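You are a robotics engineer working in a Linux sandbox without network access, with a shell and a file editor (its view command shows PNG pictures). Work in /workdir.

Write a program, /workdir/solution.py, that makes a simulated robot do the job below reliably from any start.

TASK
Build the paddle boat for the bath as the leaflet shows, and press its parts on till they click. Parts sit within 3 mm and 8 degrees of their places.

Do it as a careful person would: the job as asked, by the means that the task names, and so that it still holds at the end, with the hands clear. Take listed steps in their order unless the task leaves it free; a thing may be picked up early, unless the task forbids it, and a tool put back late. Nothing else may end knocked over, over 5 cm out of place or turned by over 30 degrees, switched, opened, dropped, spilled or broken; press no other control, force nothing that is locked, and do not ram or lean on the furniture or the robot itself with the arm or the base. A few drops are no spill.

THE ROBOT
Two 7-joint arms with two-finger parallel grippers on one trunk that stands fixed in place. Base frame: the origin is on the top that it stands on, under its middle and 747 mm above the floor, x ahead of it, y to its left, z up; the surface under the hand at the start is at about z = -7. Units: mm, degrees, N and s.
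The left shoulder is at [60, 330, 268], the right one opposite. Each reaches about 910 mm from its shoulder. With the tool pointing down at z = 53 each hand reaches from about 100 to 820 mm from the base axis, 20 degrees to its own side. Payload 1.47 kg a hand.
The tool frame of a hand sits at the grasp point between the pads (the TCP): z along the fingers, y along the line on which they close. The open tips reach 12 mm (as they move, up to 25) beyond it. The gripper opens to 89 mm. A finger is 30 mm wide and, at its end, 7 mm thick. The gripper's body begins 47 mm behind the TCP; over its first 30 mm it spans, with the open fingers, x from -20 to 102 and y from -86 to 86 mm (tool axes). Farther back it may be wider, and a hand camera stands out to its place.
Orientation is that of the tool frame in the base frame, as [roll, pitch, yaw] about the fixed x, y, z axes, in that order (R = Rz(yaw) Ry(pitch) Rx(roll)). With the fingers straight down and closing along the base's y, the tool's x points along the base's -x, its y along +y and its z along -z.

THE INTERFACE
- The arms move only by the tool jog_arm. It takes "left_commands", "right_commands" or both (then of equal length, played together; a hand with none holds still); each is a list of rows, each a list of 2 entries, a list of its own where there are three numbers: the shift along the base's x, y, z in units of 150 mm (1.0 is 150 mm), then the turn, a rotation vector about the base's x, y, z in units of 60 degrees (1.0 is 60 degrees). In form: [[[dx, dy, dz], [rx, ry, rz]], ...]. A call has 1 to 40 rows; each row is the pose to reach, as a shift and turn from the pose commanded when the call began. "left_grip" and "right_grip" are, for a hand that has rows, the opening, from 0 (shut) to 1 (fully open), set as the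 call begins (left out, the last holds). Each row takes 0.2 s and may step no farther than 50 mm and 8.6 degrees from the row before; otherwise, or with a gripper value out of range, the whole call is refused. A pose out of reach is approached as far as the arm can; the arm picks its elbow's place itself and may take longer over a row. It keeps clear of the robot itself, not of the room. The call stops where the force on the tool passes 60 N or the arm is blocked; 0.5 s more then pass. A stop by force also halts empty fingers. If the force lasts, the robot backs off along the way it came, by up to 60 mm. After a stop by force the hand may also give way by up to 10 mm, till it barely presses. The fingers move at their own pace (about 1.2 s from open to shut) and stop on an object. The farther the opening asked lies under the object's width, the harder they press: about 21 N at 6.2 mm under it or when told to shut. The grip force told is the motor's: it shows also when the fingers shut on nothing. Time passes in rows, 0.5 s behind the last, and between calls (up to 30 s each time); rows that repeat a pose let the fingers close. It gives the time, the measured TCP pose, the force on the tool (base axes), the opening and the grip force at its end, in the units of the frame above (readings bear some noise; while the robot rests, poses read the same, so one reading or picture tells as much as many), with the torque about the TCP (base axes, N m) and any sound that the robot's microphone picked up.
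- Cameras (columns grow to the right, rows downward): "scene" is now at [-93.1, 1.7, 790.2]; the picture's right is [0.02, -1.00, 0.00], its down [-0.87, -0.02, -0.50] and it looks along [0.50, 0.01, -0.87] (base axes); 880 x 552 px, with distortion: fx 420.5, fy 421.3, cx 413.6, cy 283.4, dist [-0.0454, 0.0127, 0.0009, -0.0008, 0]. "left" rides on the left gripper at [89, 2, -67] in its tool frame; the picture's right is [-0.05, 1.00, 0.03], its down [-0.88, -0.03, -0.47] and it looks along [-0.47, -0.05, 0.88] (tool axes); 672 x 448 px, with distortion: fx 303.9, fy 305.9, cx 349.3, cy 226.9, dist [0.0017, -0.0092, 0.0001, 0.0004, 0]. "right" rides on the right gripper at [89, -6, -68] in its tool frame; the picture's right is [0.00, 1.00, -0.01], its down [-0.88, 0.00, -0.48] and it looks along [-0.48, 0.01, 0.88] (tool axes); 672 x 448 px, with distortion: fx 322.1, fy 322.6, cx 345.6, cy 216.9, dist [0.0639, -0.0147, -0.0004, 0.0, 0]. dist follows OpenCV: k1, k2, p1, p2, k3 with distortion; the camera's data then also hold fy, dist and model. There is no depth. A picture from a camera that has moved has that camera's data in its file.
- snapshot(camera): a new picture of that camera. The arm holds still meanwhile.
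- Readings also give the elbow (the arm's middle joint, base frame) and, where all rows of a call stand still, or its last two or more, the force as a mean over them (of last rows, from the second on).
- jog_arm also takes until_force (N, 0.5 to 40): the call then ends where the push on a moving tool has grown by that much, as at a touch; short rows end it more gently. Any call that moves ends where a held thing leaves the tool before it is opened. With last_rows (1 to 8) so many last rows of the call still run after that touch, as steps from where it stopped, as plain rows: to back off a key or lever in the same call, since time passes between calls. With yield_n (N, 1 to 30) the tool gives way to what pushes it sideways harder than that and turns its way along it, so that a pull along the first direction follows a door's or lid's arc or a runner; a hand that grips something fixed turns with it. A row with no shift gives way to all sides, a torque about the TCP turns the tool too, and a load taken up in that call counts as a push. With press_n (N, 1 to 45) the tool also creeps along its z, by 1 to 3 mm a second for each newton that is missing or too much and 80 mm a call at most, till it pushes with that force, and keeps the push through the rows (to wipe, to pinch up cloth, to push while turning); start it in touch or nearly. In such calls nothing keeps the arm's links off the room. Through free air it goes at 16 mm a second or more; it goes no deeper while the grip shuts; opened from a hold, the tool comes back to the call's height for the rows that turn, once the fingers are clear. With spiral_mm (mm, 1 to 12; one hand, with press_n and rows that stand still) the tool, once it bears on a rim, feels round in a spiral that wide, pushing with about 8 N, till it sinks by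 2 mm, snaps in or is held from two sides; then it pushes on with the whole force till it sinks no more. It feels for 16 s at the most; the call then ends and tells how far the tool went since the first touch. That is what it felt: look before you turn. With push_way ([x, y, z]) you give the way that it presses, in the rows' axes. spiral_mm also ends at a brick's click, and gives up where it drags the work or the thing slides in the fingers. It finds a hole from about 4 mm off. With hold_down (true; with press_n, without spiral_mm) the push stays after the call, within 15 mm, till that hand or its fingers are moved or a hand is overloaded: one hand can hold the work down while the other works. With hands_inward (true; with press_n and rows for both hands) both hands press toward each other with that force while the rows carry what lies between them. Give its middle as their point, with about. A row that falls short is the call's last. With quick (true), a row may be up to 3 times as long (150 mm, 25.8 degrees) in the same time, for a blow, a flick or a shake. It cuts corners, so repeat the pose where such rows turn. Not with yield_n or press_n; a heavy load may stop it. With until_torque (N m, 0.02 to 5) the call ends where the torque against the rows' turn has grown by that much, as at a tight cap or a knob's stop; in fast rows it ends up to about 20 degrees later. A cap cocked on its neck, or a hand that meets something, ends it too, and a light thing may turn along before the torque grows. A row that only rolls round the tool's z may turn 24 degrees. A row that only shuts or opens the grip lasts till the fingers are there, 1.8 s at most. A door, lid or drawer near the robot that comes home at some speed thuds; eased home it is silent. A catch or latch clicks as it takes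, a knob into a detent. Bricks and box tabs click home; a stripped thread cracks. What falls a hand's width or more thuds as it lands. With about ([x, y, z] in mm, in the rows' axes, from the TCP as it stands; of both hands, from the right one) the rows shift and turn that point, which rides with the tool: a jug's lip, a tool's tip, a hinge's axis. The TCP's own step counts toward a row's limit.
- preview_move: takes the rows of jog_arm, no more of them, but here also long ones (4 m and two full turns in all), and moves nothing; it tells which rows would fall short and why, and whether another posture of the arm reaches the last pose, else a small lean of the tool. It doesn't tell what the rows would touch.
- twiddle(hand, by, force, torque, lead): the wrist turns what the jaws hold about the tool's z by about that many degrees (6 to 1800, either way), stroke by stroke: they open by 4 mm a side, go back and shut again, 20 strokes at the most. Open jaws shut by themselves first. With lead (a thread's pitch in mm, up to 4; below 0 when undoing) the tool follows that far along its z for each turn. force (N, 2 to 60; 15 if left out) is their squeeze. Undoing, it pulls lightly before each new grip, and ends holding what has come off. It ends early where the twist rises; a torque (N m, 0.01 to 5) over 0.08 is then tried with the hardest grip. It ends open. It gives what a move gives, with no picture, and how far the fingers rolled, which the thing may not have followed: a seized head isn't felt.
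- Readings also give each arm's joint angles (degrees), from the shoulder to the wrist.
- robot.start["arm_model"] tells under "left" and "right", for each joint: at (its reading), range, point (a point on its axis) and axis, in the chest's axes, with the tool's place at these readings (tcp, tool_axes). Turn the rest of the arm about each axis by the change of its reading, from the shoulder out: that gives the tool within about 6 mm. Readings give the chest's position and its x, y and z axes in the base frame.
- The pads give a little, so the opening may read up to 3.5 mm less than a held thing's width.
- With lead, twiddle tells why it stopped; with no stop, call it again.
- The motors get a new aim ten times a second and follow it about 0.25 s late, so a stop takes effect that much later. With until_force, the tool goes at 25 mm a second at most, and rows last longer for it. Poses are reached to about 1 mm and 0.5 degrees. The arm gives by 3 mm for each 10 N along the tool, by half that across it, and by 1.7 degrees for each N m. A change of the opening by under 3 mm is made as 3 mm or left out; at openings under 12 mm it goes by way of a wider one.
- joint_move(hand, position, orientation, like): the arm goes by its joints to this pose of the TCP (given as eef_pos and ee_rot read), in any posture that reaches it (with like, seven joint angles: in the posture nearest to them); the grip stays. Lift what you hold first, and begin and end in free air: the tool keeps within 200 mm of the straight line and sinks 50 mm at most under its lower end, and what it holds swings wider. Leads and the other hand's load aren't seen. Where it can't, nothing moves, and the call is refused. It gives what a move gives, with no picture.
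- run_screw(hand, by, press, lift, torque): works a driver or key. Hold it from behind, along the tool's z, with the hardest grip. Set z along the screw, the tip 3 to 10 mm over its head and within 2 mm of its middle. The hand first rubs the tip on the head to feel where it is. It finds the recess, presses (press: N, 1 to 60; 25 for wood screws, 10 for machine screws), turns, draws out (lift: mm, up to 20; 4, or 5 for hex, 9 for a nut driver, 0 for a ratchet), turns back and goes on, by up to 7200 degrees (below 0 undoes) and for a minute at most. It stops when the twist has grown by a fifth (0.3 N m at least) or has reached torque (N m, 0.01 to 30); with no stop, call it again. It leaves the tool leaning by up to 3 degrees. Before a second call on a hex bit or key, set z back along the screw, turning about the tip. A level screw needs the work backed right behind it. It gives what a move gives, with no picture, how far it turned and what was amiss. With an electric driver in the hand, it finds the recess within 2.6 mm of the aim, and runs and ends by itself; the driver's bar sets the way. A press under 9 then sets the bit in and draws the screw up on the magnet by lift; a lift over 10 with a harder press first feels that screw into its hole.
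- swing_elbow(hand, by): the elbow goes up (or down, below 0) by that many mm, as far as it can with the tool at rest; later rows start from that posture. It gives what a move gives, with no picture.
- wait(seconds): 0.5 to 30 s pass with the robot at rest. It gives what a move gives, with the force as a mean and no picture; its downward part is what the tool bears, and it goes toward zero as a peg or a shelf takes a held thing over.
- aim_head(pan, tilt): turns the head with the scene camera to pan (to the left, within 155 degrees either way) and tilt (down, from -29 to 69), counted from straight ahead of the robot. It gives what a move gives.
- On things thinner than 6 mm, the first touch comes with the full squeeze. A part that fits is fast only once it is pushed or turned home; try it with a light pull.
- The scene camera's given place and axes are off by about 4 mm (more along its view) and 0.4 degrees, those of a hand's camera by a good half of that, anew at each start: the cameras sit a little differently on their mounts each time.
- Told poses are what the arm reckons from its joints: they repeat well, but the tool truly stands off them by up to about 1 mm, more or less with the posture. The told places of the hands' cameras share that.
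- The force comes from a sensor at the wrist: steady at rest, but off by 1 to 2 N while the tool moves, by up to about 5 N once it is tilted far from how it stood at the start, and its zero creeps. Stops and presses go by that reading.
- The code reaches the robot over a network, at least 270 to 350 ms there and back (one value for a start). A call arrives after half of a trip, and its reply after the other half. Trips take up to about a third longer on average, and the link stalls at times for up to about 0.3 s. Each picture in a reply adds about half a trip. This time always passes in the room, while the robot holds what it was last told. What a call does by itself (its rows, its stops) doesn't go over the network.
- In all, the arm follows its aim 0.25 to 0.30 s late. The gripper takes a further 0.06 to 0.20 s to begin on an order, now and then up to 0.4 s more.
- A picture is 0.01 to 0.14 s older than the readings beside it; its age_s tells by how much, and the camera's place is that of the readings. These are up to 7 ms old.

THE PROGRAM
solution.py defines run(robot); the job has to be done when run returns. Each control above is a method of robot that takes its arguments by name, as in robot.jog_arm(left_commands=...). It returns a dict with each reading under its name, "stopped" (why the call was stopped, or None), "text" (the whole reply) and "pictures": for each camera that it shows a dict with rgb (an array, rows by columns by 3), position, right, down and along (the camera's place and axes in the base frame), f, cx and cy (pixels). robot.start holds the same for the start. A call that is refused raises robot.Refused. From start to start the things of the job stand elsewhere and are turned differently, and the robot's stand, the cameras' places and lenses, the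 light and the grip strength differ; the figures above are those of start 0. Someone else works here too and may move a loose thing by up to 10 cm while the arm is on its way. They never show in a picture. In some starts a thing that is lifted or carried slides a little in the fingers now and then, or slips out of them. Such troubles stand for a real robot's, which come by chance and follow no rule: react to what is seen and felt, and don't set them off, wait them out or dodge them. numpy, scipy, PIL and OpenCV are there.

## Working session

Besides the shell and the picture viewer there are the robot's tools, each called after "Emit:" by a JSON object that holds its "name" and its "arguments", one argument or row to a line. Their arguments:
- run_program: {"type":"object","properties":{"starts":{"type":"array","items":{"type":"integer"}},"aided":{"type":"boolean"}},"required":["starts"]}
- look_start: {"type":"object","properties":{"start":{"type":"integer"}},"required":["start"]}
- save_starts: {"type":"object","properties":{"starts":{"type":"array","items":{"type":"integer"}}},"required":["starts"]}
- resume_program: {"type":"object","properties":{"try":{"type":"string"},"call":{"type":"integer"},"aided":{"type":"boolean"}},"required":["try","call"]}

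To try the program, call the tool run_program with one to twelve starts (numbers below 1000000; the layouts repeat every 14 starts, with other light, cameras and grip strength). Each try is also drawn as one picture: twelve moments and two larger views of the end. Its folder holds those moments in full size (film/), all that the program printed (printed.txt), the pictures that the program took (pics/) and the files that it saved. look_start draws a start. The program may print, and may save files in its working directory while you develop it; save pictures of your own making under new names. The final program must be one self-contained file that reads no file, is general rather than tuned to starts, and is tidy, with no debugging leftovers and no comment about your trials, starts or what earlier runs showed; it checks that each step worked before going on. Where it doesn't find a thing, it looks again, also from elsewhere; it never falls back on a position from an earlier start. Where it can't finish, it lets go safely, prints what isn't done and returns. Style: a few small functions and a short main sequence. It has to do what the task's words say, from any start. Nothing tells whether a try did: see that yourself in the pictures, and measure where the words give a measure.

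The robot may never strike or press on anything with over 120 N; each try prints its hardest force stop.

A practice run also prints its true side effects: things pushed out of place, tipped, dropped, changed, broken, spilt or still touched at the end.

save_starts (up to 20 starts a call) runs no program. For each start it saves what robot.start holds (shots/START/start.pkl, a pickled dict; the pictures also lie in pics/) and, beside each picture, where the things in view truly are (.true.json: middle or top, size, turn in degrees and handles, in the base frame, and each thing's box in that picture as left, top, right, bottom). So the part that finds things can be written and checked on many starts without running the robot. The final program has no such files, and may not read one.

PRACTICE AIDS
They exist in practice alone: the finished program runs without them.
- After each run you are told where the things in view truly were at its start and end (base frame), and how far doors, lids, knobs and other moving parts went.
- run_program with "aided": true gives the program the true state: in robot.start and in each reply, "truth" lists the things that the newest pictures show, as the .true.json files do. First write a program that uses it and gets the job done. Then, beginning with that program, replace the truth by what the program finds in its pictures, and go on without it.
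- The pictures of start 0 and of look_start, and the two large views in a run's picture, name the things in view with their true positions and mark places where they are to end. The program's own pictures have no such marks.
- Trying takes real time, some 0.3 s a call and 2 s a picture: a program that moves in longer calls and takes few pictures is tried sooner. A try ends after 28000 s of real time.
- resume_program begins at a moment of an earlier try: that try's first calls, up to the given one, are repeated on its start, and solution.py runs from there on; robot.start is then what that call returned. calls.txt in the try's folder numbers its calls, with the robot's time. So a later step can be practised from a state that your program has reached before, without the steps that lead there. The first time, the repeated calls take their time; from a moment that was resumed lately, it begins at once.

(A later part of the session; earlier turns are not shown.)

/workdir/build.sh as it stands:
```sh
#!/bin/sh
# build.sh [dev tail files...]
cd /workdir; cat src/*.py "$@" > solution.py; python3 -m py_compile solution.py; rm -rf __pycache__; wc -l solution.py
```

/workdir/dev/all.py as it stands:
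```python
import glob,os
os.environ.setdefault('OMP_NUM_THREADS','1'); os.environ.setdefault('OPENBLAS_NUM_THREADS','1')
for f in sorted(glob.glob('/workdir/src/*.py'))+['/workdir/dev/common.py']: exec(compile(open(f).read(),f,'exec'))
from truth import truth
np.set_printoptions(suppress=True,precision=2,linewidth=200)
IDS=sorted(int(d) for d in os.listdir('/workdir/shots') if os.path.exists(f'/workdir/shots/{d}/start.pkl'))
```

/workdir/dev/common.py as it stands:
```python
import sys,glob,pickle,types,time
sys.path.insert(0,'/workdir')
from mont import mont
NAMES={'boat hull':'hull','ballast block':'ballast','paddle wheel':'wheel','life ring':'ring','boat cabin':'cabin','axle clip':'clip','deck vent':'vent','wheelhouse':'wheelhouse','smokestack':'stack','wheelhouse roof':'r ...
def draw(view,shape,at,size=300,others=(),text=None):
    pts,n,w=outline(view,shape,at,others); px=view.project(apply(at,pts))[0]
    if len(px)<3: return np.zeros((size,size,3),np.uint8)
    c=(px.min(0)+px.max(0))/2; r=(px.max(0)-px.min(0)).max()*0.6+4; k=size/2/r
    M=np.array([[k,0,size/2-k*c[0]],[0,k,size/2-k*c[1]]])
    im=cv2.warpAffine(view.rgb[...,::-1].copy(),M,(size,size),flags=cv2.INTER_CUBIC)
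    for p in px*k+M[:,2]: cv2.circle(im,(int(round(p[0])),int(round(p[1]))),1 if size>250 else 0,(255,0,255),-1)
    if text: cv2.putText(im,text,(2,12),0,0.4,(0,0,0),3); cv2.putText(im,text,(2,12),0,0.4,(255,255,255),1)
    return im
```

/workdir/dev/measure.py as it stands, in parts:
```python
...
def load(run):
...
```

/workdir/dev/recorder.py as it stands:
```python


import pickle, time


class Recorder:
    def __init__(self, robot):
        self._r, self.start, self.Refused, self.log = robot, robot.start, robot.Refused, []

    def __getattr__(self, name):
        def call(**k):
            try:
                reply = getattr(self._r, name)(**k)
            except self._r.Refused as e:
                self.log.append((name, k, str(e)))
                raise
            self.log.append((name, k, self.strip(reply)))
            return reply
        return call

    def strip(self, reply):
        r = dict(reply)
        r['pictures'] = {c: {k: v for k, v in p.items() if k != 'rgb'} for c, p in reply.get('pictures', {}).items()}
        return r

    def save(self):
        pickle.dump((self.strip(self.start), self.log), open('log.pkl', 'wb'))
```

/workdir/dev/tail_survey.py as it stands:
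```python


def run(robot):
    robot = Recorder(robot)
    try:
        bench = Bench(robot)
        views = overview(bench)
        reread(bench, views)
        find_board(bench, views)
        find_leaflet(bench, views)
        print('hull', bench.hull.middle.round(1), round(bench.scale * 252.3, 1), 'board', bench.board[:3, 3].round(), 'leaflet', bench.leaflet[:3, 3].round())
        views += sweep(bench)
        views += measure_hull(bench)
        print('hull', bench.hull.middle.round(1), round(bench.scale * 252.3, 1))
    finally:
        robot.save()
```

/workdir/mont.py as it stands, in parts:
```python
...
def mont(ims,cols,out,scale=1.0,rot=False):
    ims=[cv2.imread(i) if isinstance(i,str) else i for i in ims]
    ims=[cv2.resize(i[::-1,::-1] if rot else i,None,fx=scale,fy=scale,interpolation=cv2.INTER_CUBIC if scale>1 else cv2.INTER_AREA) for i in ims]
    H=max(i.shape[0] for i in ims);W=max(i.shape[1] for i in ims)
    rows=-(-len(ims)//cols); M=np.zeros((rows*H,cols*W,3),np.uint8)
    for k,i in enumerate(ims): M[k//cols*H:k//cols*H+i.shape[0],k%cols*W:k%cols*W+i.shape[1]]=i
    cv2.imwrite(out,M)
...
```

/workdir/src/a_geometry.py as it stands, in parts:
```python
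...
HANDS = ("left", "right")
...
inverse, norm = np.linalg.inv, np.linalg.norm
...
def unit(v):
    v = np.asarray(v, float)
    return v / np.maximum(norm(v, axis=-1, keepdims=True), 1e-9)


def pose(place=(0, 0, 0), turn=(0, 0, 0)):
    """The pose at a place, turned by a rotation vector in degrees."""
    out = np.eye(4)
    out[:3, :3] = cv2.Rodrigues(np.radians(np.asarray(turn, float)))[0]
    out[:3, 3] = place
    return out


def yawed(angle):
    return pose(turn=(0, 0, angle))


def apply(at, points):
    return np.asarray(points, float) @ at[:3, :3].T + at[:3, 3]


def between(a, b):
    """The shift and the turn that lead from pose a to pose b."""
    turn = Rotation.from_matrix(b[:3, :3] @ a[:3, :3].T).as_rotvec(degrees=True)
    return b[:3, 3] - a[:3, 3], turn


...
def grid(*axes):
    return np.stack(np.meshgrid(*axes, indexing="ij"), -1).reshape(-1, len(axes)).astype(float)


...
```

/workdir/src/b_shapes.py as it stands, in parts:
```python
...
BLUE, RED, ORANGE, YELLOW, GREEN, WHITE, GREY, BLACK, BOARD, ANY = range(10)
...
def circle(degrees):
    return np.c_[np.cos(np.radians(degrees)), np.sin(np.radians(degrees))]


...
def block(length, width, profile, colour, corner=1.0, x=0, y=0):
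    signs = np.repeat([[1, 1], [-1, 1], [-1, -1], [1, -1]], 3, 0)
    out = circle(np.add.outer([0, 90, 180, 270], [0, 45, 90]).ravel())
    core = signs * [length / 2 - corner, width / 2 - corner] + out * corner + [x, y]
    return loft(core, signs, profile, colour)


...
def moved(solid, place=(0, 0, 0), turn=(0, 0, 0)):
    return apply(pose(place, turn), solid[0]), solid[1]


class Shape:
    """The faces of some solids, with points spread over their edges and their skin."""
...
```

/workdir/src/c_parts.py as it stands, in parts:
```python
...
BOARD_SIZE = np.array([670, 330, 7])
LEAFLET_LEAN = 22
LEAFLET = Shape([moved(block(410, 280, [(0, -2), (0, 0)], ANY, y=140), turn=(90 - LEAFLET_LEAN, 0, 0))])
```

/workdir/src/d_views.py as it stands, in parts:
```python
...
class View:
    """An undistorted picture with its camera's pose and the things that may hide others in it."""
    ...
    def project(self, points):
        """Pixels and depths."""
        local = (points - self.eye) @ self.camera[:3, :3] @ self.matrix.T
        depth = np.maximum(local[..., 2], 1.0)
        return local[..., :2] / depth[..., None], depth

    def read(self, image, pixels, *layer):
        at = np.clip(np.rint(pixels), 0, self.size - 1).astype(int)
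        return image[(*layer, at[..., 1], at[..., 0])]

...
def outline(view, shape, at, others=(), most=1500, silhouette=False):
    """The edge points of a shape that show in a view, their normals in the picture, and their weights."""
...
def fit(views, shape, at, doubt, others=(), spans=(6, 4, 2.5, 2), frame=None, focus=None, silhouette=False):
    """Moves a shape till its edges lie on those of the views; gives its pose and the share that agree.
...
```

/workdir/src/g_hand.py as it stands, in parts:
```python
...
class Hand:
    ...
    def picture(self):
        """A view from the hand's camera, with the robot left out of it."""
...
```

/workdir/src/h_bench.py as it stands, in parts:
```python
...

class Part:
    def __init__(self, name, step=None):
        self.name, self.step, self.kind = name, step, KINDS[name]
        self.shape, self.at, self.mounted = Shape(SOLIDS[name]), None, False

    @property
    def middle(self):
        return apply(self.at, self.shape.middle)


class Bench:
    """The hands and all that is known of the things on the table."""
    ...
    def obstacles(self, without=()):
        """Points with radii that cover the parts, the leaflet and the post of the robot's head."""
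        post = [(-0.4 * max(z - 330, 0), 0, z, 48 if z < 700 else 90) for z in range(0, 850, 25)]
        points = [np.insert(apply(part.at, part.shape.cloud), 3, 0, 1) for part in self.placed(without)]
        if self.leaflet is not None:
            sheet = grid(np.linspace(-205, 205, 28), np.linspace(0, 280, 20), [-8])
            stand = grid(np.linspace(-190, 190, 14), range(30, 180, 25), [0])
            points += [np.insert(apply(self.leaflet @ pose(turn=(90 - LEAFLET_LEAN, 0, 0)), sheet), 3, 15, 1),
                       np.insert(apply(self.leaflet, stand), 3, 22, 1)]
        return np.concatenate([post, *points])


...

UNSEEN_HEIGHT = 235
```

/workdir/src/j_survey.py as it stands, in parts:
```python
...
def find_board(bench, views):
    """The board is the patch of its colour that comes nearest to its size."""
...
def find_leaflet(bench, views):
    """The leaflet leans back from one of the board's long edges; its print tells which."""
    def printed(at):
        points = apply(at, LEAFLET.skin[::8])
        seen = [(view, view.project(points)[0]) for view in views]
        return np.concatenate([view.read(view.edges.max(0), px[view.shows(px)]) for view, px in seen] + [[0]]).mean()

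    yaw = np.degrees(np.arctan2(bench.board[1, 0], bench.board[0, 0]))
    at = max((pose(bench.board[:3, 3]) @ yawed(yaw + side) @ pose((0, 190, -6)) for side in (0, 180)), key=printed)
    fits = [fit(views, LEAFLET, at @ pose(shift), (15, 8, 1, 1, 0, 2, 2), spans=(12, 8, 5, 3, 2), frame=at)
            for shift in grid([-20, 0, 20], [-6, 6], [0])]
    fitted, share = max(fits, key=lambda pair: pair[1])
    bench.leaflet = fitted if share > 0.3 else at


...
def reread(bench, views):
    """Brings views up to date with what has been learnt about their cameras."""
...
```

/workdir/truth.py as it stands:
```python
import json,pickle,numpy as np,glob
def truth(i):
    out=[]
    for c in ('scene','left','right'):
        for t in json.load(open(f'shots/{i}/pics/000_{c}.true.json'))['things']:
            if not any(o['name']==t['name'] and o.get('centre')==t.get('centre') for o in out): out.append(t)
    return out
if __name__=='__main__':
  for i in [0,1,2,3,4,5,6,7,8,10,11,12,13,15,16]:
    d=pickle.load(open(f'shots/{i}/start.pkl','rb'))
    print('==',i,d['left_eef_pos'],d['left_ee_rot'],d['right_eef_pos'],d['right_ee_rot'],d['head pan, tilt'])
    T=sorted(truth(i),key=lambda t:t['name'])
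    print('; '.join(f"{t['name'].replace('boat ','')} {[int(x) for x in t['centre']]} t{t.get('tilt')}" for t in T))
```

```bash
cd /workdir; ls runs/009_start4/pics | head -8; cat > dev/replay.py <<'E'
def load_log(run):
    d=f'/workdir/runs/{run}'; start,log=pickle.load(open(d+'/log.pkl','rb'))
    for c,p in start['pictures'].items(): p['rgb']=cv2.imread(f'{d}/pics/000_{c}.png')[...,::-1]
    files=sorted([f for f in glob.glob(d+'/pics/*.png') if not os.path.basename(f).startswith('000')],key=lambda f:int(os.path.basename(f).split('_')[0]))
    snaps=[l for l in log if l[0]=='snapshot']
    assert len(files)==len(snaps),(len(files),len(snaps))
    for f,l in zip(files,snaps): l[2]['file']=f
    return start,log
def with_rgb(reply):
    return {**reply,'pictures':{c:{**p,'rgb':cv2.imread(reply['file'])[...,::-1]} for c,p in reply['pictures'].items()}}
def load_views(run,which=None):
    """bench with calibrated hands and the views of a run"""
    start,log=load_log(run); R=types.SimpleNamespace(start=start); b=Bench(R); V=[]; n=0
    for k,(name,a,reply) in enumerate(log):
        if isinstance(reply,str): continue
        if name=='snapshot':
            if which is None or n in which:
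                R.snapshot=lambda camera:with_rgb(reply); v=b.hands[HANDS.index(a['camera'])].picture(); v.truth=reply.get('truth',[]); v.call=k+1; v.n=n; V.append(v)
            n+=1
        else: b.hands[0].readings.update(reply)
    return b,V
def all_truth(V):
    out=[]
    for v in V[::-1]:
        for t in v.truth:
            if 'centre' in t and not any(o['name']==t['name'] and norm(np.subtract(o['centre'],t['centre']))<20 for o in out): out.append(t)
    return out
class End(BaseException): pass
class Replay:
    class Refused(Exception): pass
    def __init__(s,run,stop=None): s.start,s.log=load_log(run); s.k=0; s.stop=stop or len(s.log)
    def __getattr__(s,name):
        def call(**k):
            if s.k>=s.stop: raise End()
            n,a,reply=s.log[s.k]; s.k+=1
            if n!=name or set(a)!=set(k): print('DIVERGED at',s.k,n,a,name,k); raise End()
            if isinstance(reply,str): raise s.Refused(reply)
            return with_rgb(reply) if n=='snapshot' else reply
        return call
E
echo "exec(open('/workdir/dev/replay.py').read())" >> dev/all.py
cat > dev/t12.py <<'E'
exec(open('/workdir/dev/all.py').read())
ims=[]
for run in sys.argv[1:]:
    b,V=load_views(run); reread(b,V[:8]); find_board(b,V[:8]); find_leaflet(b,V[:8])
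    print([(t['name'],t['centre'],t['size'],t['yaw'],t['foot_top_z']) for t in all_truth(V) if t['name'] not in NAMES or 'hull' in t['name']]); print([np.median(h.mount_errors,0) for h in b.hands],[len(h.mount_errors) for h in b.hands])
    for v in V[:8]+V[8:16:2]:
        im=(v.rgb*(0.5+0.5*v.open[...,None])).astype(np.uint8)[...,::-1].copy()
        for p in v.project(apply(b.leaflet,outline(v,LEAFLET,b.leaflet)[0]))[0][::3]: cv2.circle(im,tuple(np.int32(p)),1,(255,0,255),-1)
        ims.append(im)
mont(ims,6,'v/a.png',0.49)
E
python3 dev/t12.py 009_start4 009_start13
```

```text
000_left.json
000_left.png
000_right.json
000_right.png
000_scene.json
000_scene.png
009_left.json
009_left.png
[('boat hull', [468.0, 46.0, 23.0], [262.0, 83.0, 48.0], 16.0, [-1.0, 47.0])]
[array([ 0.09, -1.54,  3.11]), array([ 1.15, -1.45, -0.71])] [4, 9]Traceback (most recent call last):
  File "/workdir/dev/t12.py", line 5, in <module>
    print([(t['name'],t['centre'],t['size'],t['yaw'],t['foot_top_z']) for t in all_truth(V) if t['name'] not in NAMES or 'hull' in t['name']]); print([np.median(h.mount_errors,0) for h in b.hands],[len(h.mount_errors) for h in b.hands])
                                  ~^^^^^^^^
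KeyError: 'size'
```

View /workdir/v/a.png

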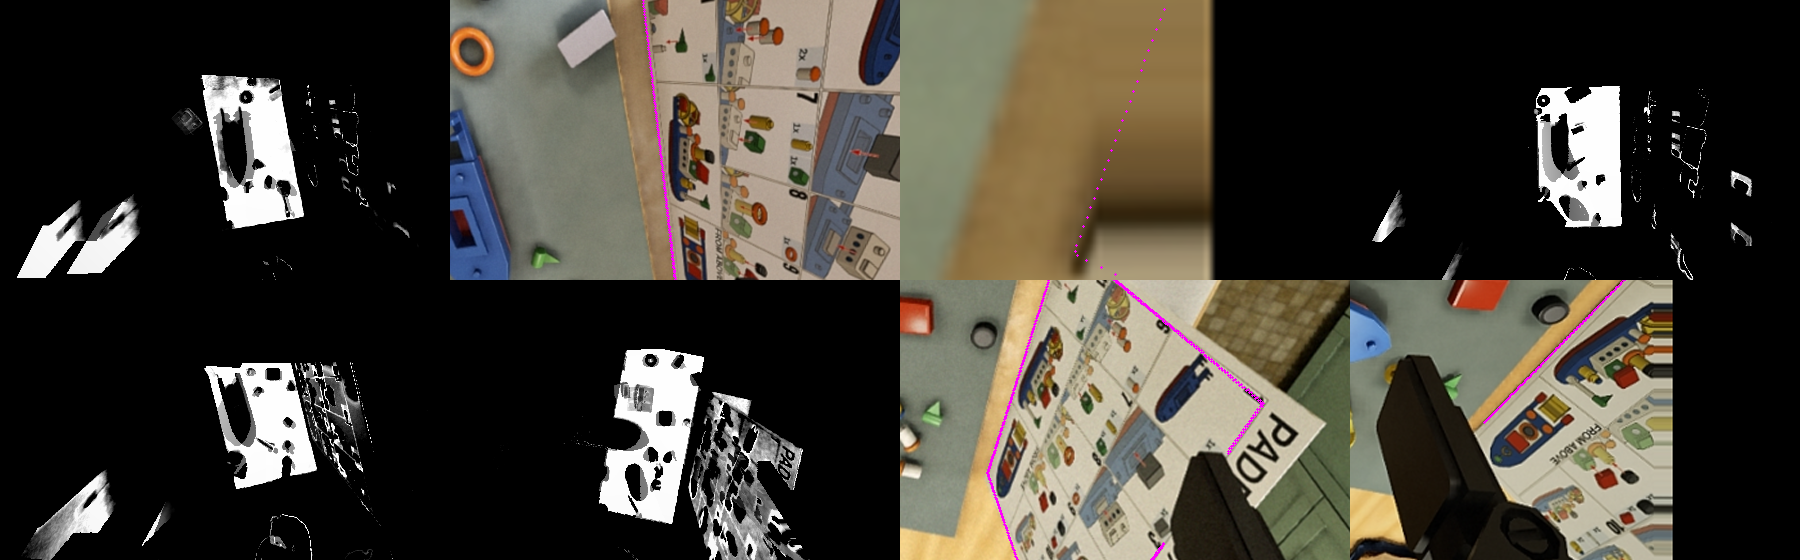

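```bash
cd /workdir && sed -i "s/t\['size'\],t\['yaw'\],t\['foot_top_z'\]/t.get('size'),t.get('yaw'),t.get('foot_top_z')/" dev/t12.py && python3 dev/t12.py 009_start4 009_start13
```

```text
[('boat hull', [468.0, 46.0, 23.0], [262.0, 83.0, 48.0], 16.0, [-1.0, 47.0])]
[array([ 0.09, -1.54,  3.11]), array([ 1.15, -1.45, -0.71])] [4, 9]
[('boat hull', [238.0, 361.0, 24.0], [272.0, 86.0, 50.0], -75.0, [-1.0, 49.0]), ('bath boat board', [316.0, 370.0, -4.0], [662.0, 323.0, 7.0], -87.0, [-8.0, -1.0]), ('boat leaflet', [590.0, 370.0, 119.0], [401.0, 184.0, 253.0], -86.0, [-8.0, 246.0]), ('teal pajama top', [328.0, -208.0, 14.0], None, None, None), ('folded pajama top', [596.0, -229.0, 23.0], [189.0, 229.0, 21.0], 4.0, [13.0, 34.0]), ('folded pajama top', [594.0, -222.0, 2.0], [189.0, 229.0, 21.0], 2.0, [-10.0, 15.0])]
[array([-1.  , -1.14,  3.87]), array([-2.89, -1.48,  2.06])] [9, 2]
```

View /workdir/v/a.png

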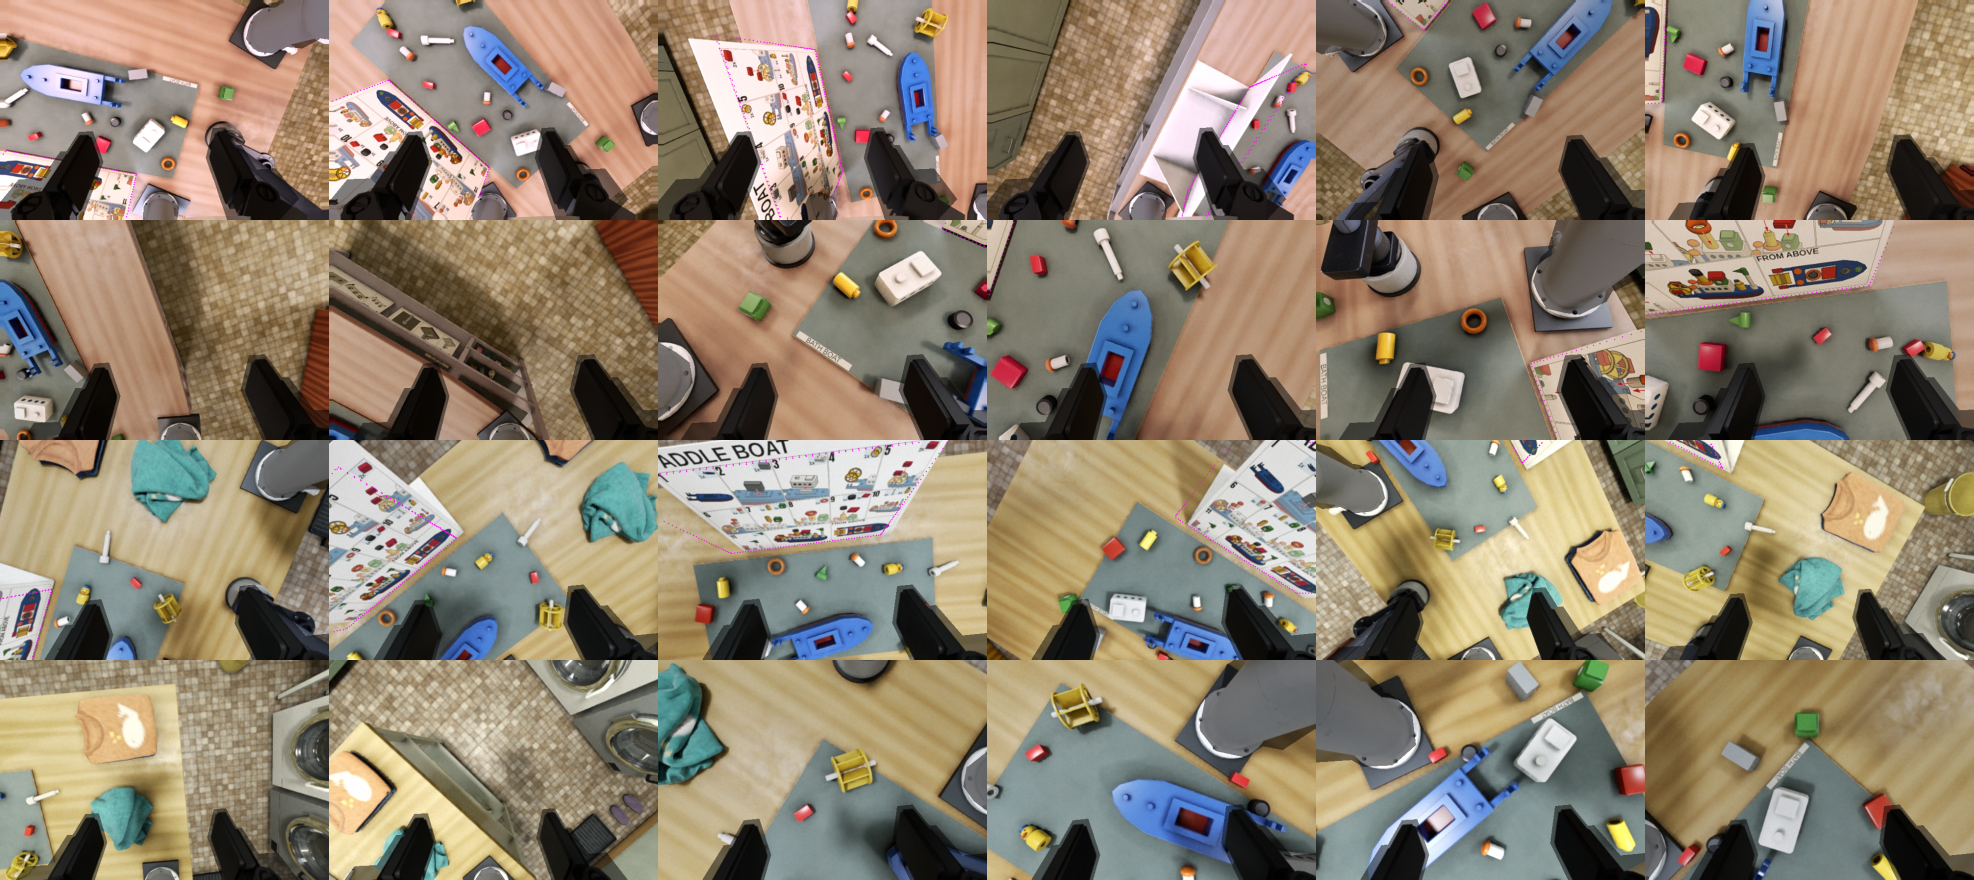

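```bash
cd /workdir && cat > dev/t13.py <<'E'
exec(open('/workdir/dev/all.py').read())
b,V=load_views('009_start13'); reread(b,V[:8])
at=pose([590,370,-8])@yawed(-86)@pose([0,-92,0]); R=[]
for a in(14,17,20,22,25,28):
  for top in(253,):
    L=top/np.cos(np.radians(a)); sh=Shape([moved(block(401,L,[(0,-2),(0,0)],ANY,y=L/2),turn=(90-a,0,0))])
    A,q=fit(V,sh,at,(2,3,1,0,0,1,0),spans=(8,5,3,2),frame=at,silhouette=True); print(a,L,q,between(at,A)); R.append((q,a,sh,A))
q,a,sh,A=max(R); ims=[]
for v in [V[k] for k in(1,2,3)]:
    im=v.rgb[...,::-1].copy()
    for p in v.project(apply(A,outline(v,sh,A)[0]))[0][::2]: cv2.circle(im,tuple(np.int32(p)),1,(255,0,255),-1)
    ims.append(im)
b,V=load_views('009_start4')
for v in [V[k] for k in(4,8,12)]:
    im=v.rgb[...,::-1].copy()
    for z in(0,100,200):
      for p in v.project(np.c_[48*circle(np.arange(0,360,10)),np.full(36,z)])[0]: cv2.circle(im,tuple(np.int32(p)),1,(255,z,255),-1)
    ims.append(im)
mont(ims,3,'v/a.png',0.95)
E
python3 dev/t13.py
```

```text
14 260.7452482255242 0.4220924575788153 (array([1.26, 0.74, 0.1 ]), array([ 0. ,  0. , -0.4]))
17 264.56001439124844 0.41367093062714455 (array([ 1.26, -0.2 ,  0.1 ]), array([ 0. ,  0. , -0.4]))
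20 269.23697643640577 0.42699977365987735 (array([1.22, 0.31, 0.17]), array([ 0.  ,  0.  , -0.41]))
22 272.8692898974286 0.4777474379922725 (array([0.36, 0.86, 4.94]), array([ 0.  ,  0.  , -0.39]))
25 279.1546134975104 0.41792366951952326 (array([ 1.37, -1.67,  0.  ]), array([ 0.  ,  0.  , -0.41]))
28 286.5402228243269 0.5003198811209505 (array([ 1.31, -1.29,  0.11]), array([ 0.  ,  0.  , -0.42]))
```

View /workdir/v/a.png

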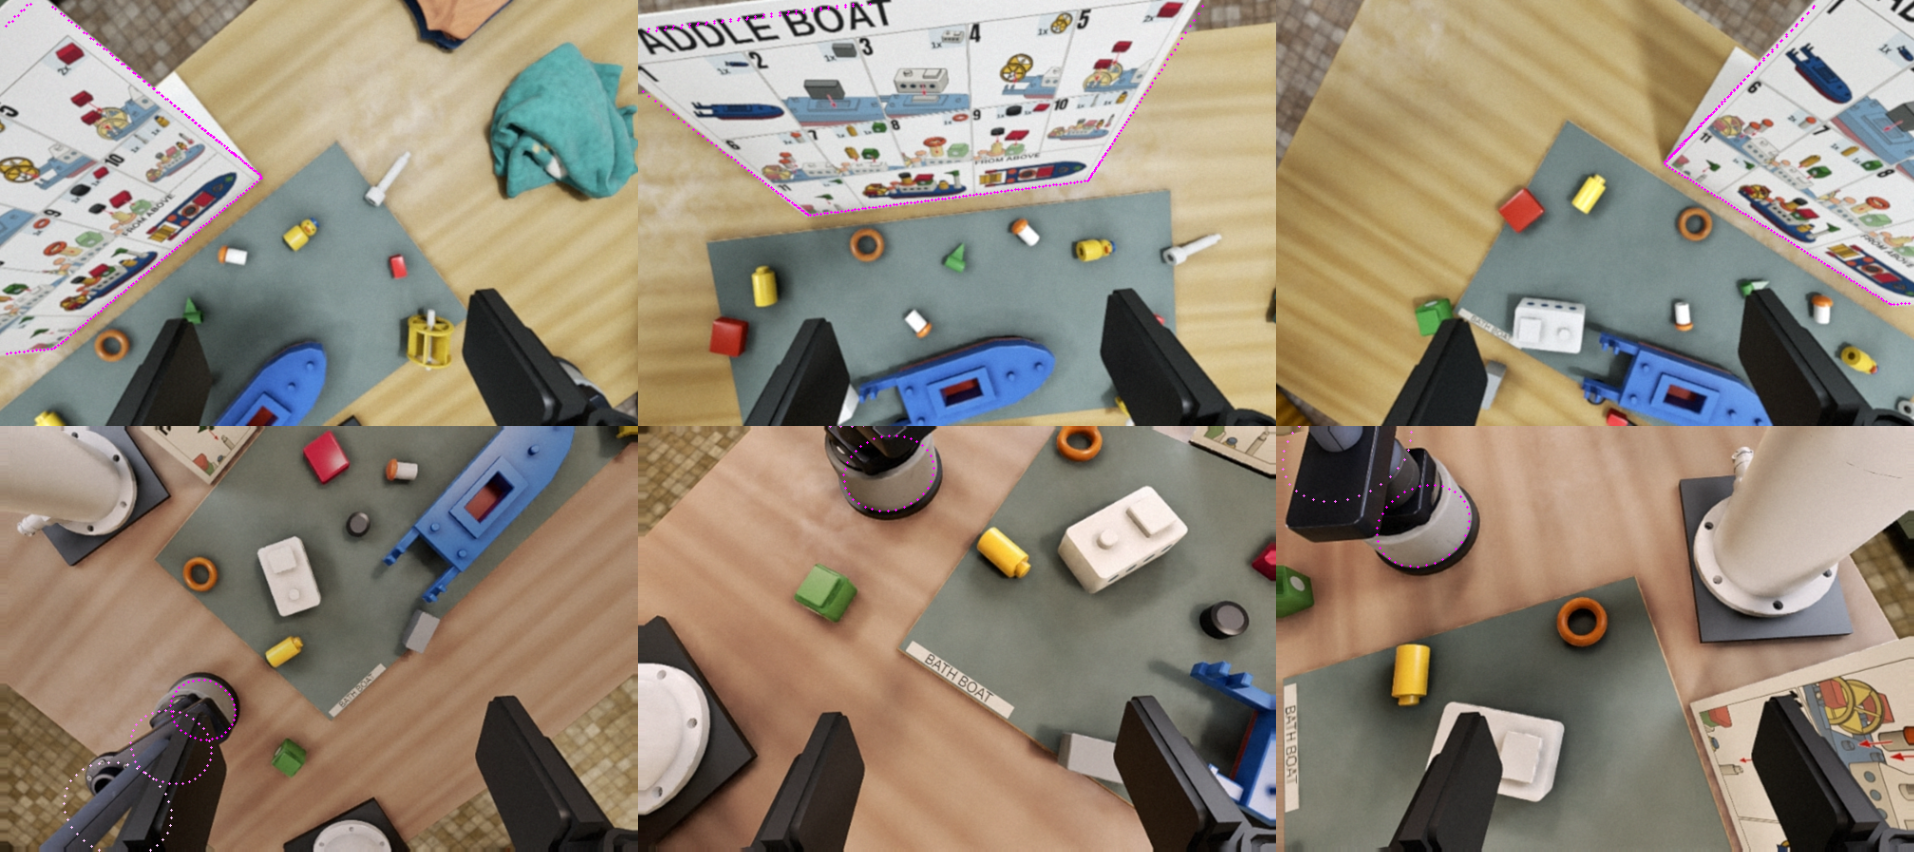

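```bash
cd /workdir && sed -i 's/for a in(14,17,20,22,25,28)/for a in(31,33,34,35,36,37)/' dev/t13.py && python3 dev/t13.py && python3 - <<'E'
exec(open('/workdir/dev/all.py').read())
b,V=load_views('009_start4'); v=V[12]; s=View(pickle.load(open('shots/0/start.pkl','rb'))['pictures']['scene'])
def ray(v,p): return unit(v.camera[:3,:3]@inverse(v.matrix)@[*p,1])
for p,q in(((407,402),(1365-1276,527-426)),((435,402),(1290-1276,507-426))):
    a,c=ray(s,p),ray(v,np.array(q)/.95); t=np.linalg.lstsq(np.c_[a,-c],v.eye-s.eye,rcond=None)[0]; print(s.eye+a*t[0],v.eye+c*t[1])
E
```

```text
31 295.1582494954786 0.6140345363996107 (array([ 0.26, -0.18,  5.51]), array([ 0. ,  0. , -0.4]))
33 301.6679130874947 0.5798752008904019 (array([0.17, 1.5 , 5.46]), array([ 0. ,  0. , -0.4]))
34 305.17314097148807 0.5383452284845351 (array([0.35, 2.75, 4.24]), array([ 0.  ,  0.  , -0.36]))
35 308.8559709566484 0.5169315916981543 (array([0.59, 3.72, 2.39]), array([ 0.  ,  0.  , -0.38]))
36 312.72519830744676 0.5055067438730931 (array([0.54, 3.43, 2.65]), array([ 0. ,  0. , -0.4]))
37 316.7903215135251 0.45947788624495556 (array([1.18, 1.01, 0.09]), array([ 0.  ,  0.  , -0.41]))
[ 78.34  16.68 101.91] [ 70.94  24.85 100.24]
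[ 75.34 -28.05 118.39] [ 62.27 -15.38 114.56]
```

```bash
cd /workdir && python3 - <<'E'
p='/workdir/src/c_parts.py'; s=open(p).read()
s=s[:s.index('LEAFLET_LEAN =')]+'''LEAFLET = Shape([moved(block(420, 297, [(0, -2), (0, 0)], ANY, y=148.5), turn=(60, 0, 0))])
'''
open(p,'w').write(s)
p='/workdir/src/h_bench.py'; s=open(p).read()
s=s.replace("grid(np.linspace(-205, 205, 28), np.linspace(0, 280, 20), [-8])","grid(np.linspace(-210, 210, 29), np.linspace(0, 300, 21), [-9])").replace("pose(turn=(90 - LEAFLET_LEAN, 0, 0))","pose(turn=(60, 0, 0))").replace("np.linspace(-190, 190, 14), range(30, 180, 25), [0]","np.linspace(-200, 200, 15), range(30, 190, 25), [-8]")
s=s.replace('''        post = [(-0.4 * max(z - 330, 0), 0, z, 48 if z < 700 else 90) for z in range(0, 850, 25)]
''','').replace('[post, *points]','[POST, *points]')
s=s.replace('''

UNSEEN_HEIGHT = 235
''','').replace('''class Part:''','''UNSEEN_HEIGHT = 240
POST = [(0, 0, z, 58 if z < 60 else 46) for z in range(0, 850, 20)] + [(45, 0, 85, 40), (45, 0, 110, 40)]


class Part:''')
open(p,'w').write(s)
p='/workdir/src/j_survey.py'; s=open(p).read()
s=s.replace("pose((0, 190, -6))","pose((0, 188, -1.5))").replace("(15, 8, 1, 1, 0, 2, 2), spans=(12, 8, 5, 3, 2), frame=at)","(15, 8, 1, 0, 0, 2, 3),\n                spans=(16, 12, 8, 5, 3, 2), frame=at, silhouette=True)").replace("grid([-20, 0, 20], [-6, 6], [0])","grid([-16, 0, 16], [-10, 0, 10], [0])")
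open(p,'w').write(s)
E
cat > dev/t12.py <<'E'
exec(open('/workdir/dev/all.py').read())
ims=[]
for run in sys.argv[1:]:
    b,V=load_views(run,range(8)); reread(b,V); find_board(b,V); t=time.time(); find_leaflet(b,V); k=norm(b.leaflet[:3,0])
    print(run,apply(b.leaflet,[0,96,0]),round(k*420),fit(V,LEAFLET,b.leaflet,(.1,0,0,0,0,0,0),spans=(2,),silhouette=True)[1].round(2),[(t['centre'],t.get('size')) for t in all_truth(V) if 'leaf' in t['name']],round(time.time()-t,1))
    v=V[2]; im=v.rgb[...,::-1].copy()
    for p in v.project(apply(b.leaflet,outline(v,LEAFLET,b.leaflet)[0]))[0][::3]: cv2.circle(im,tuple(np.int32(p)),2,(255,0,255),-1)
    ims.append(im)
mont(ims,5,'v/a.png',0.55)
E
python3 dev/t12.py 009_start4 009_start13; ./build.sh dev/recorder.py dev/tail_survey.py
```

```text
009_start4 [370.74 392.09  -2.64] 424 0.63 [] 0.9
009_start13 [590.53 369.17  -2.96] 403 0.67 [([590.0, 370.0, 119.0], [401.0, 184.0, 253.0])] 0.9
1077 solution.py
```

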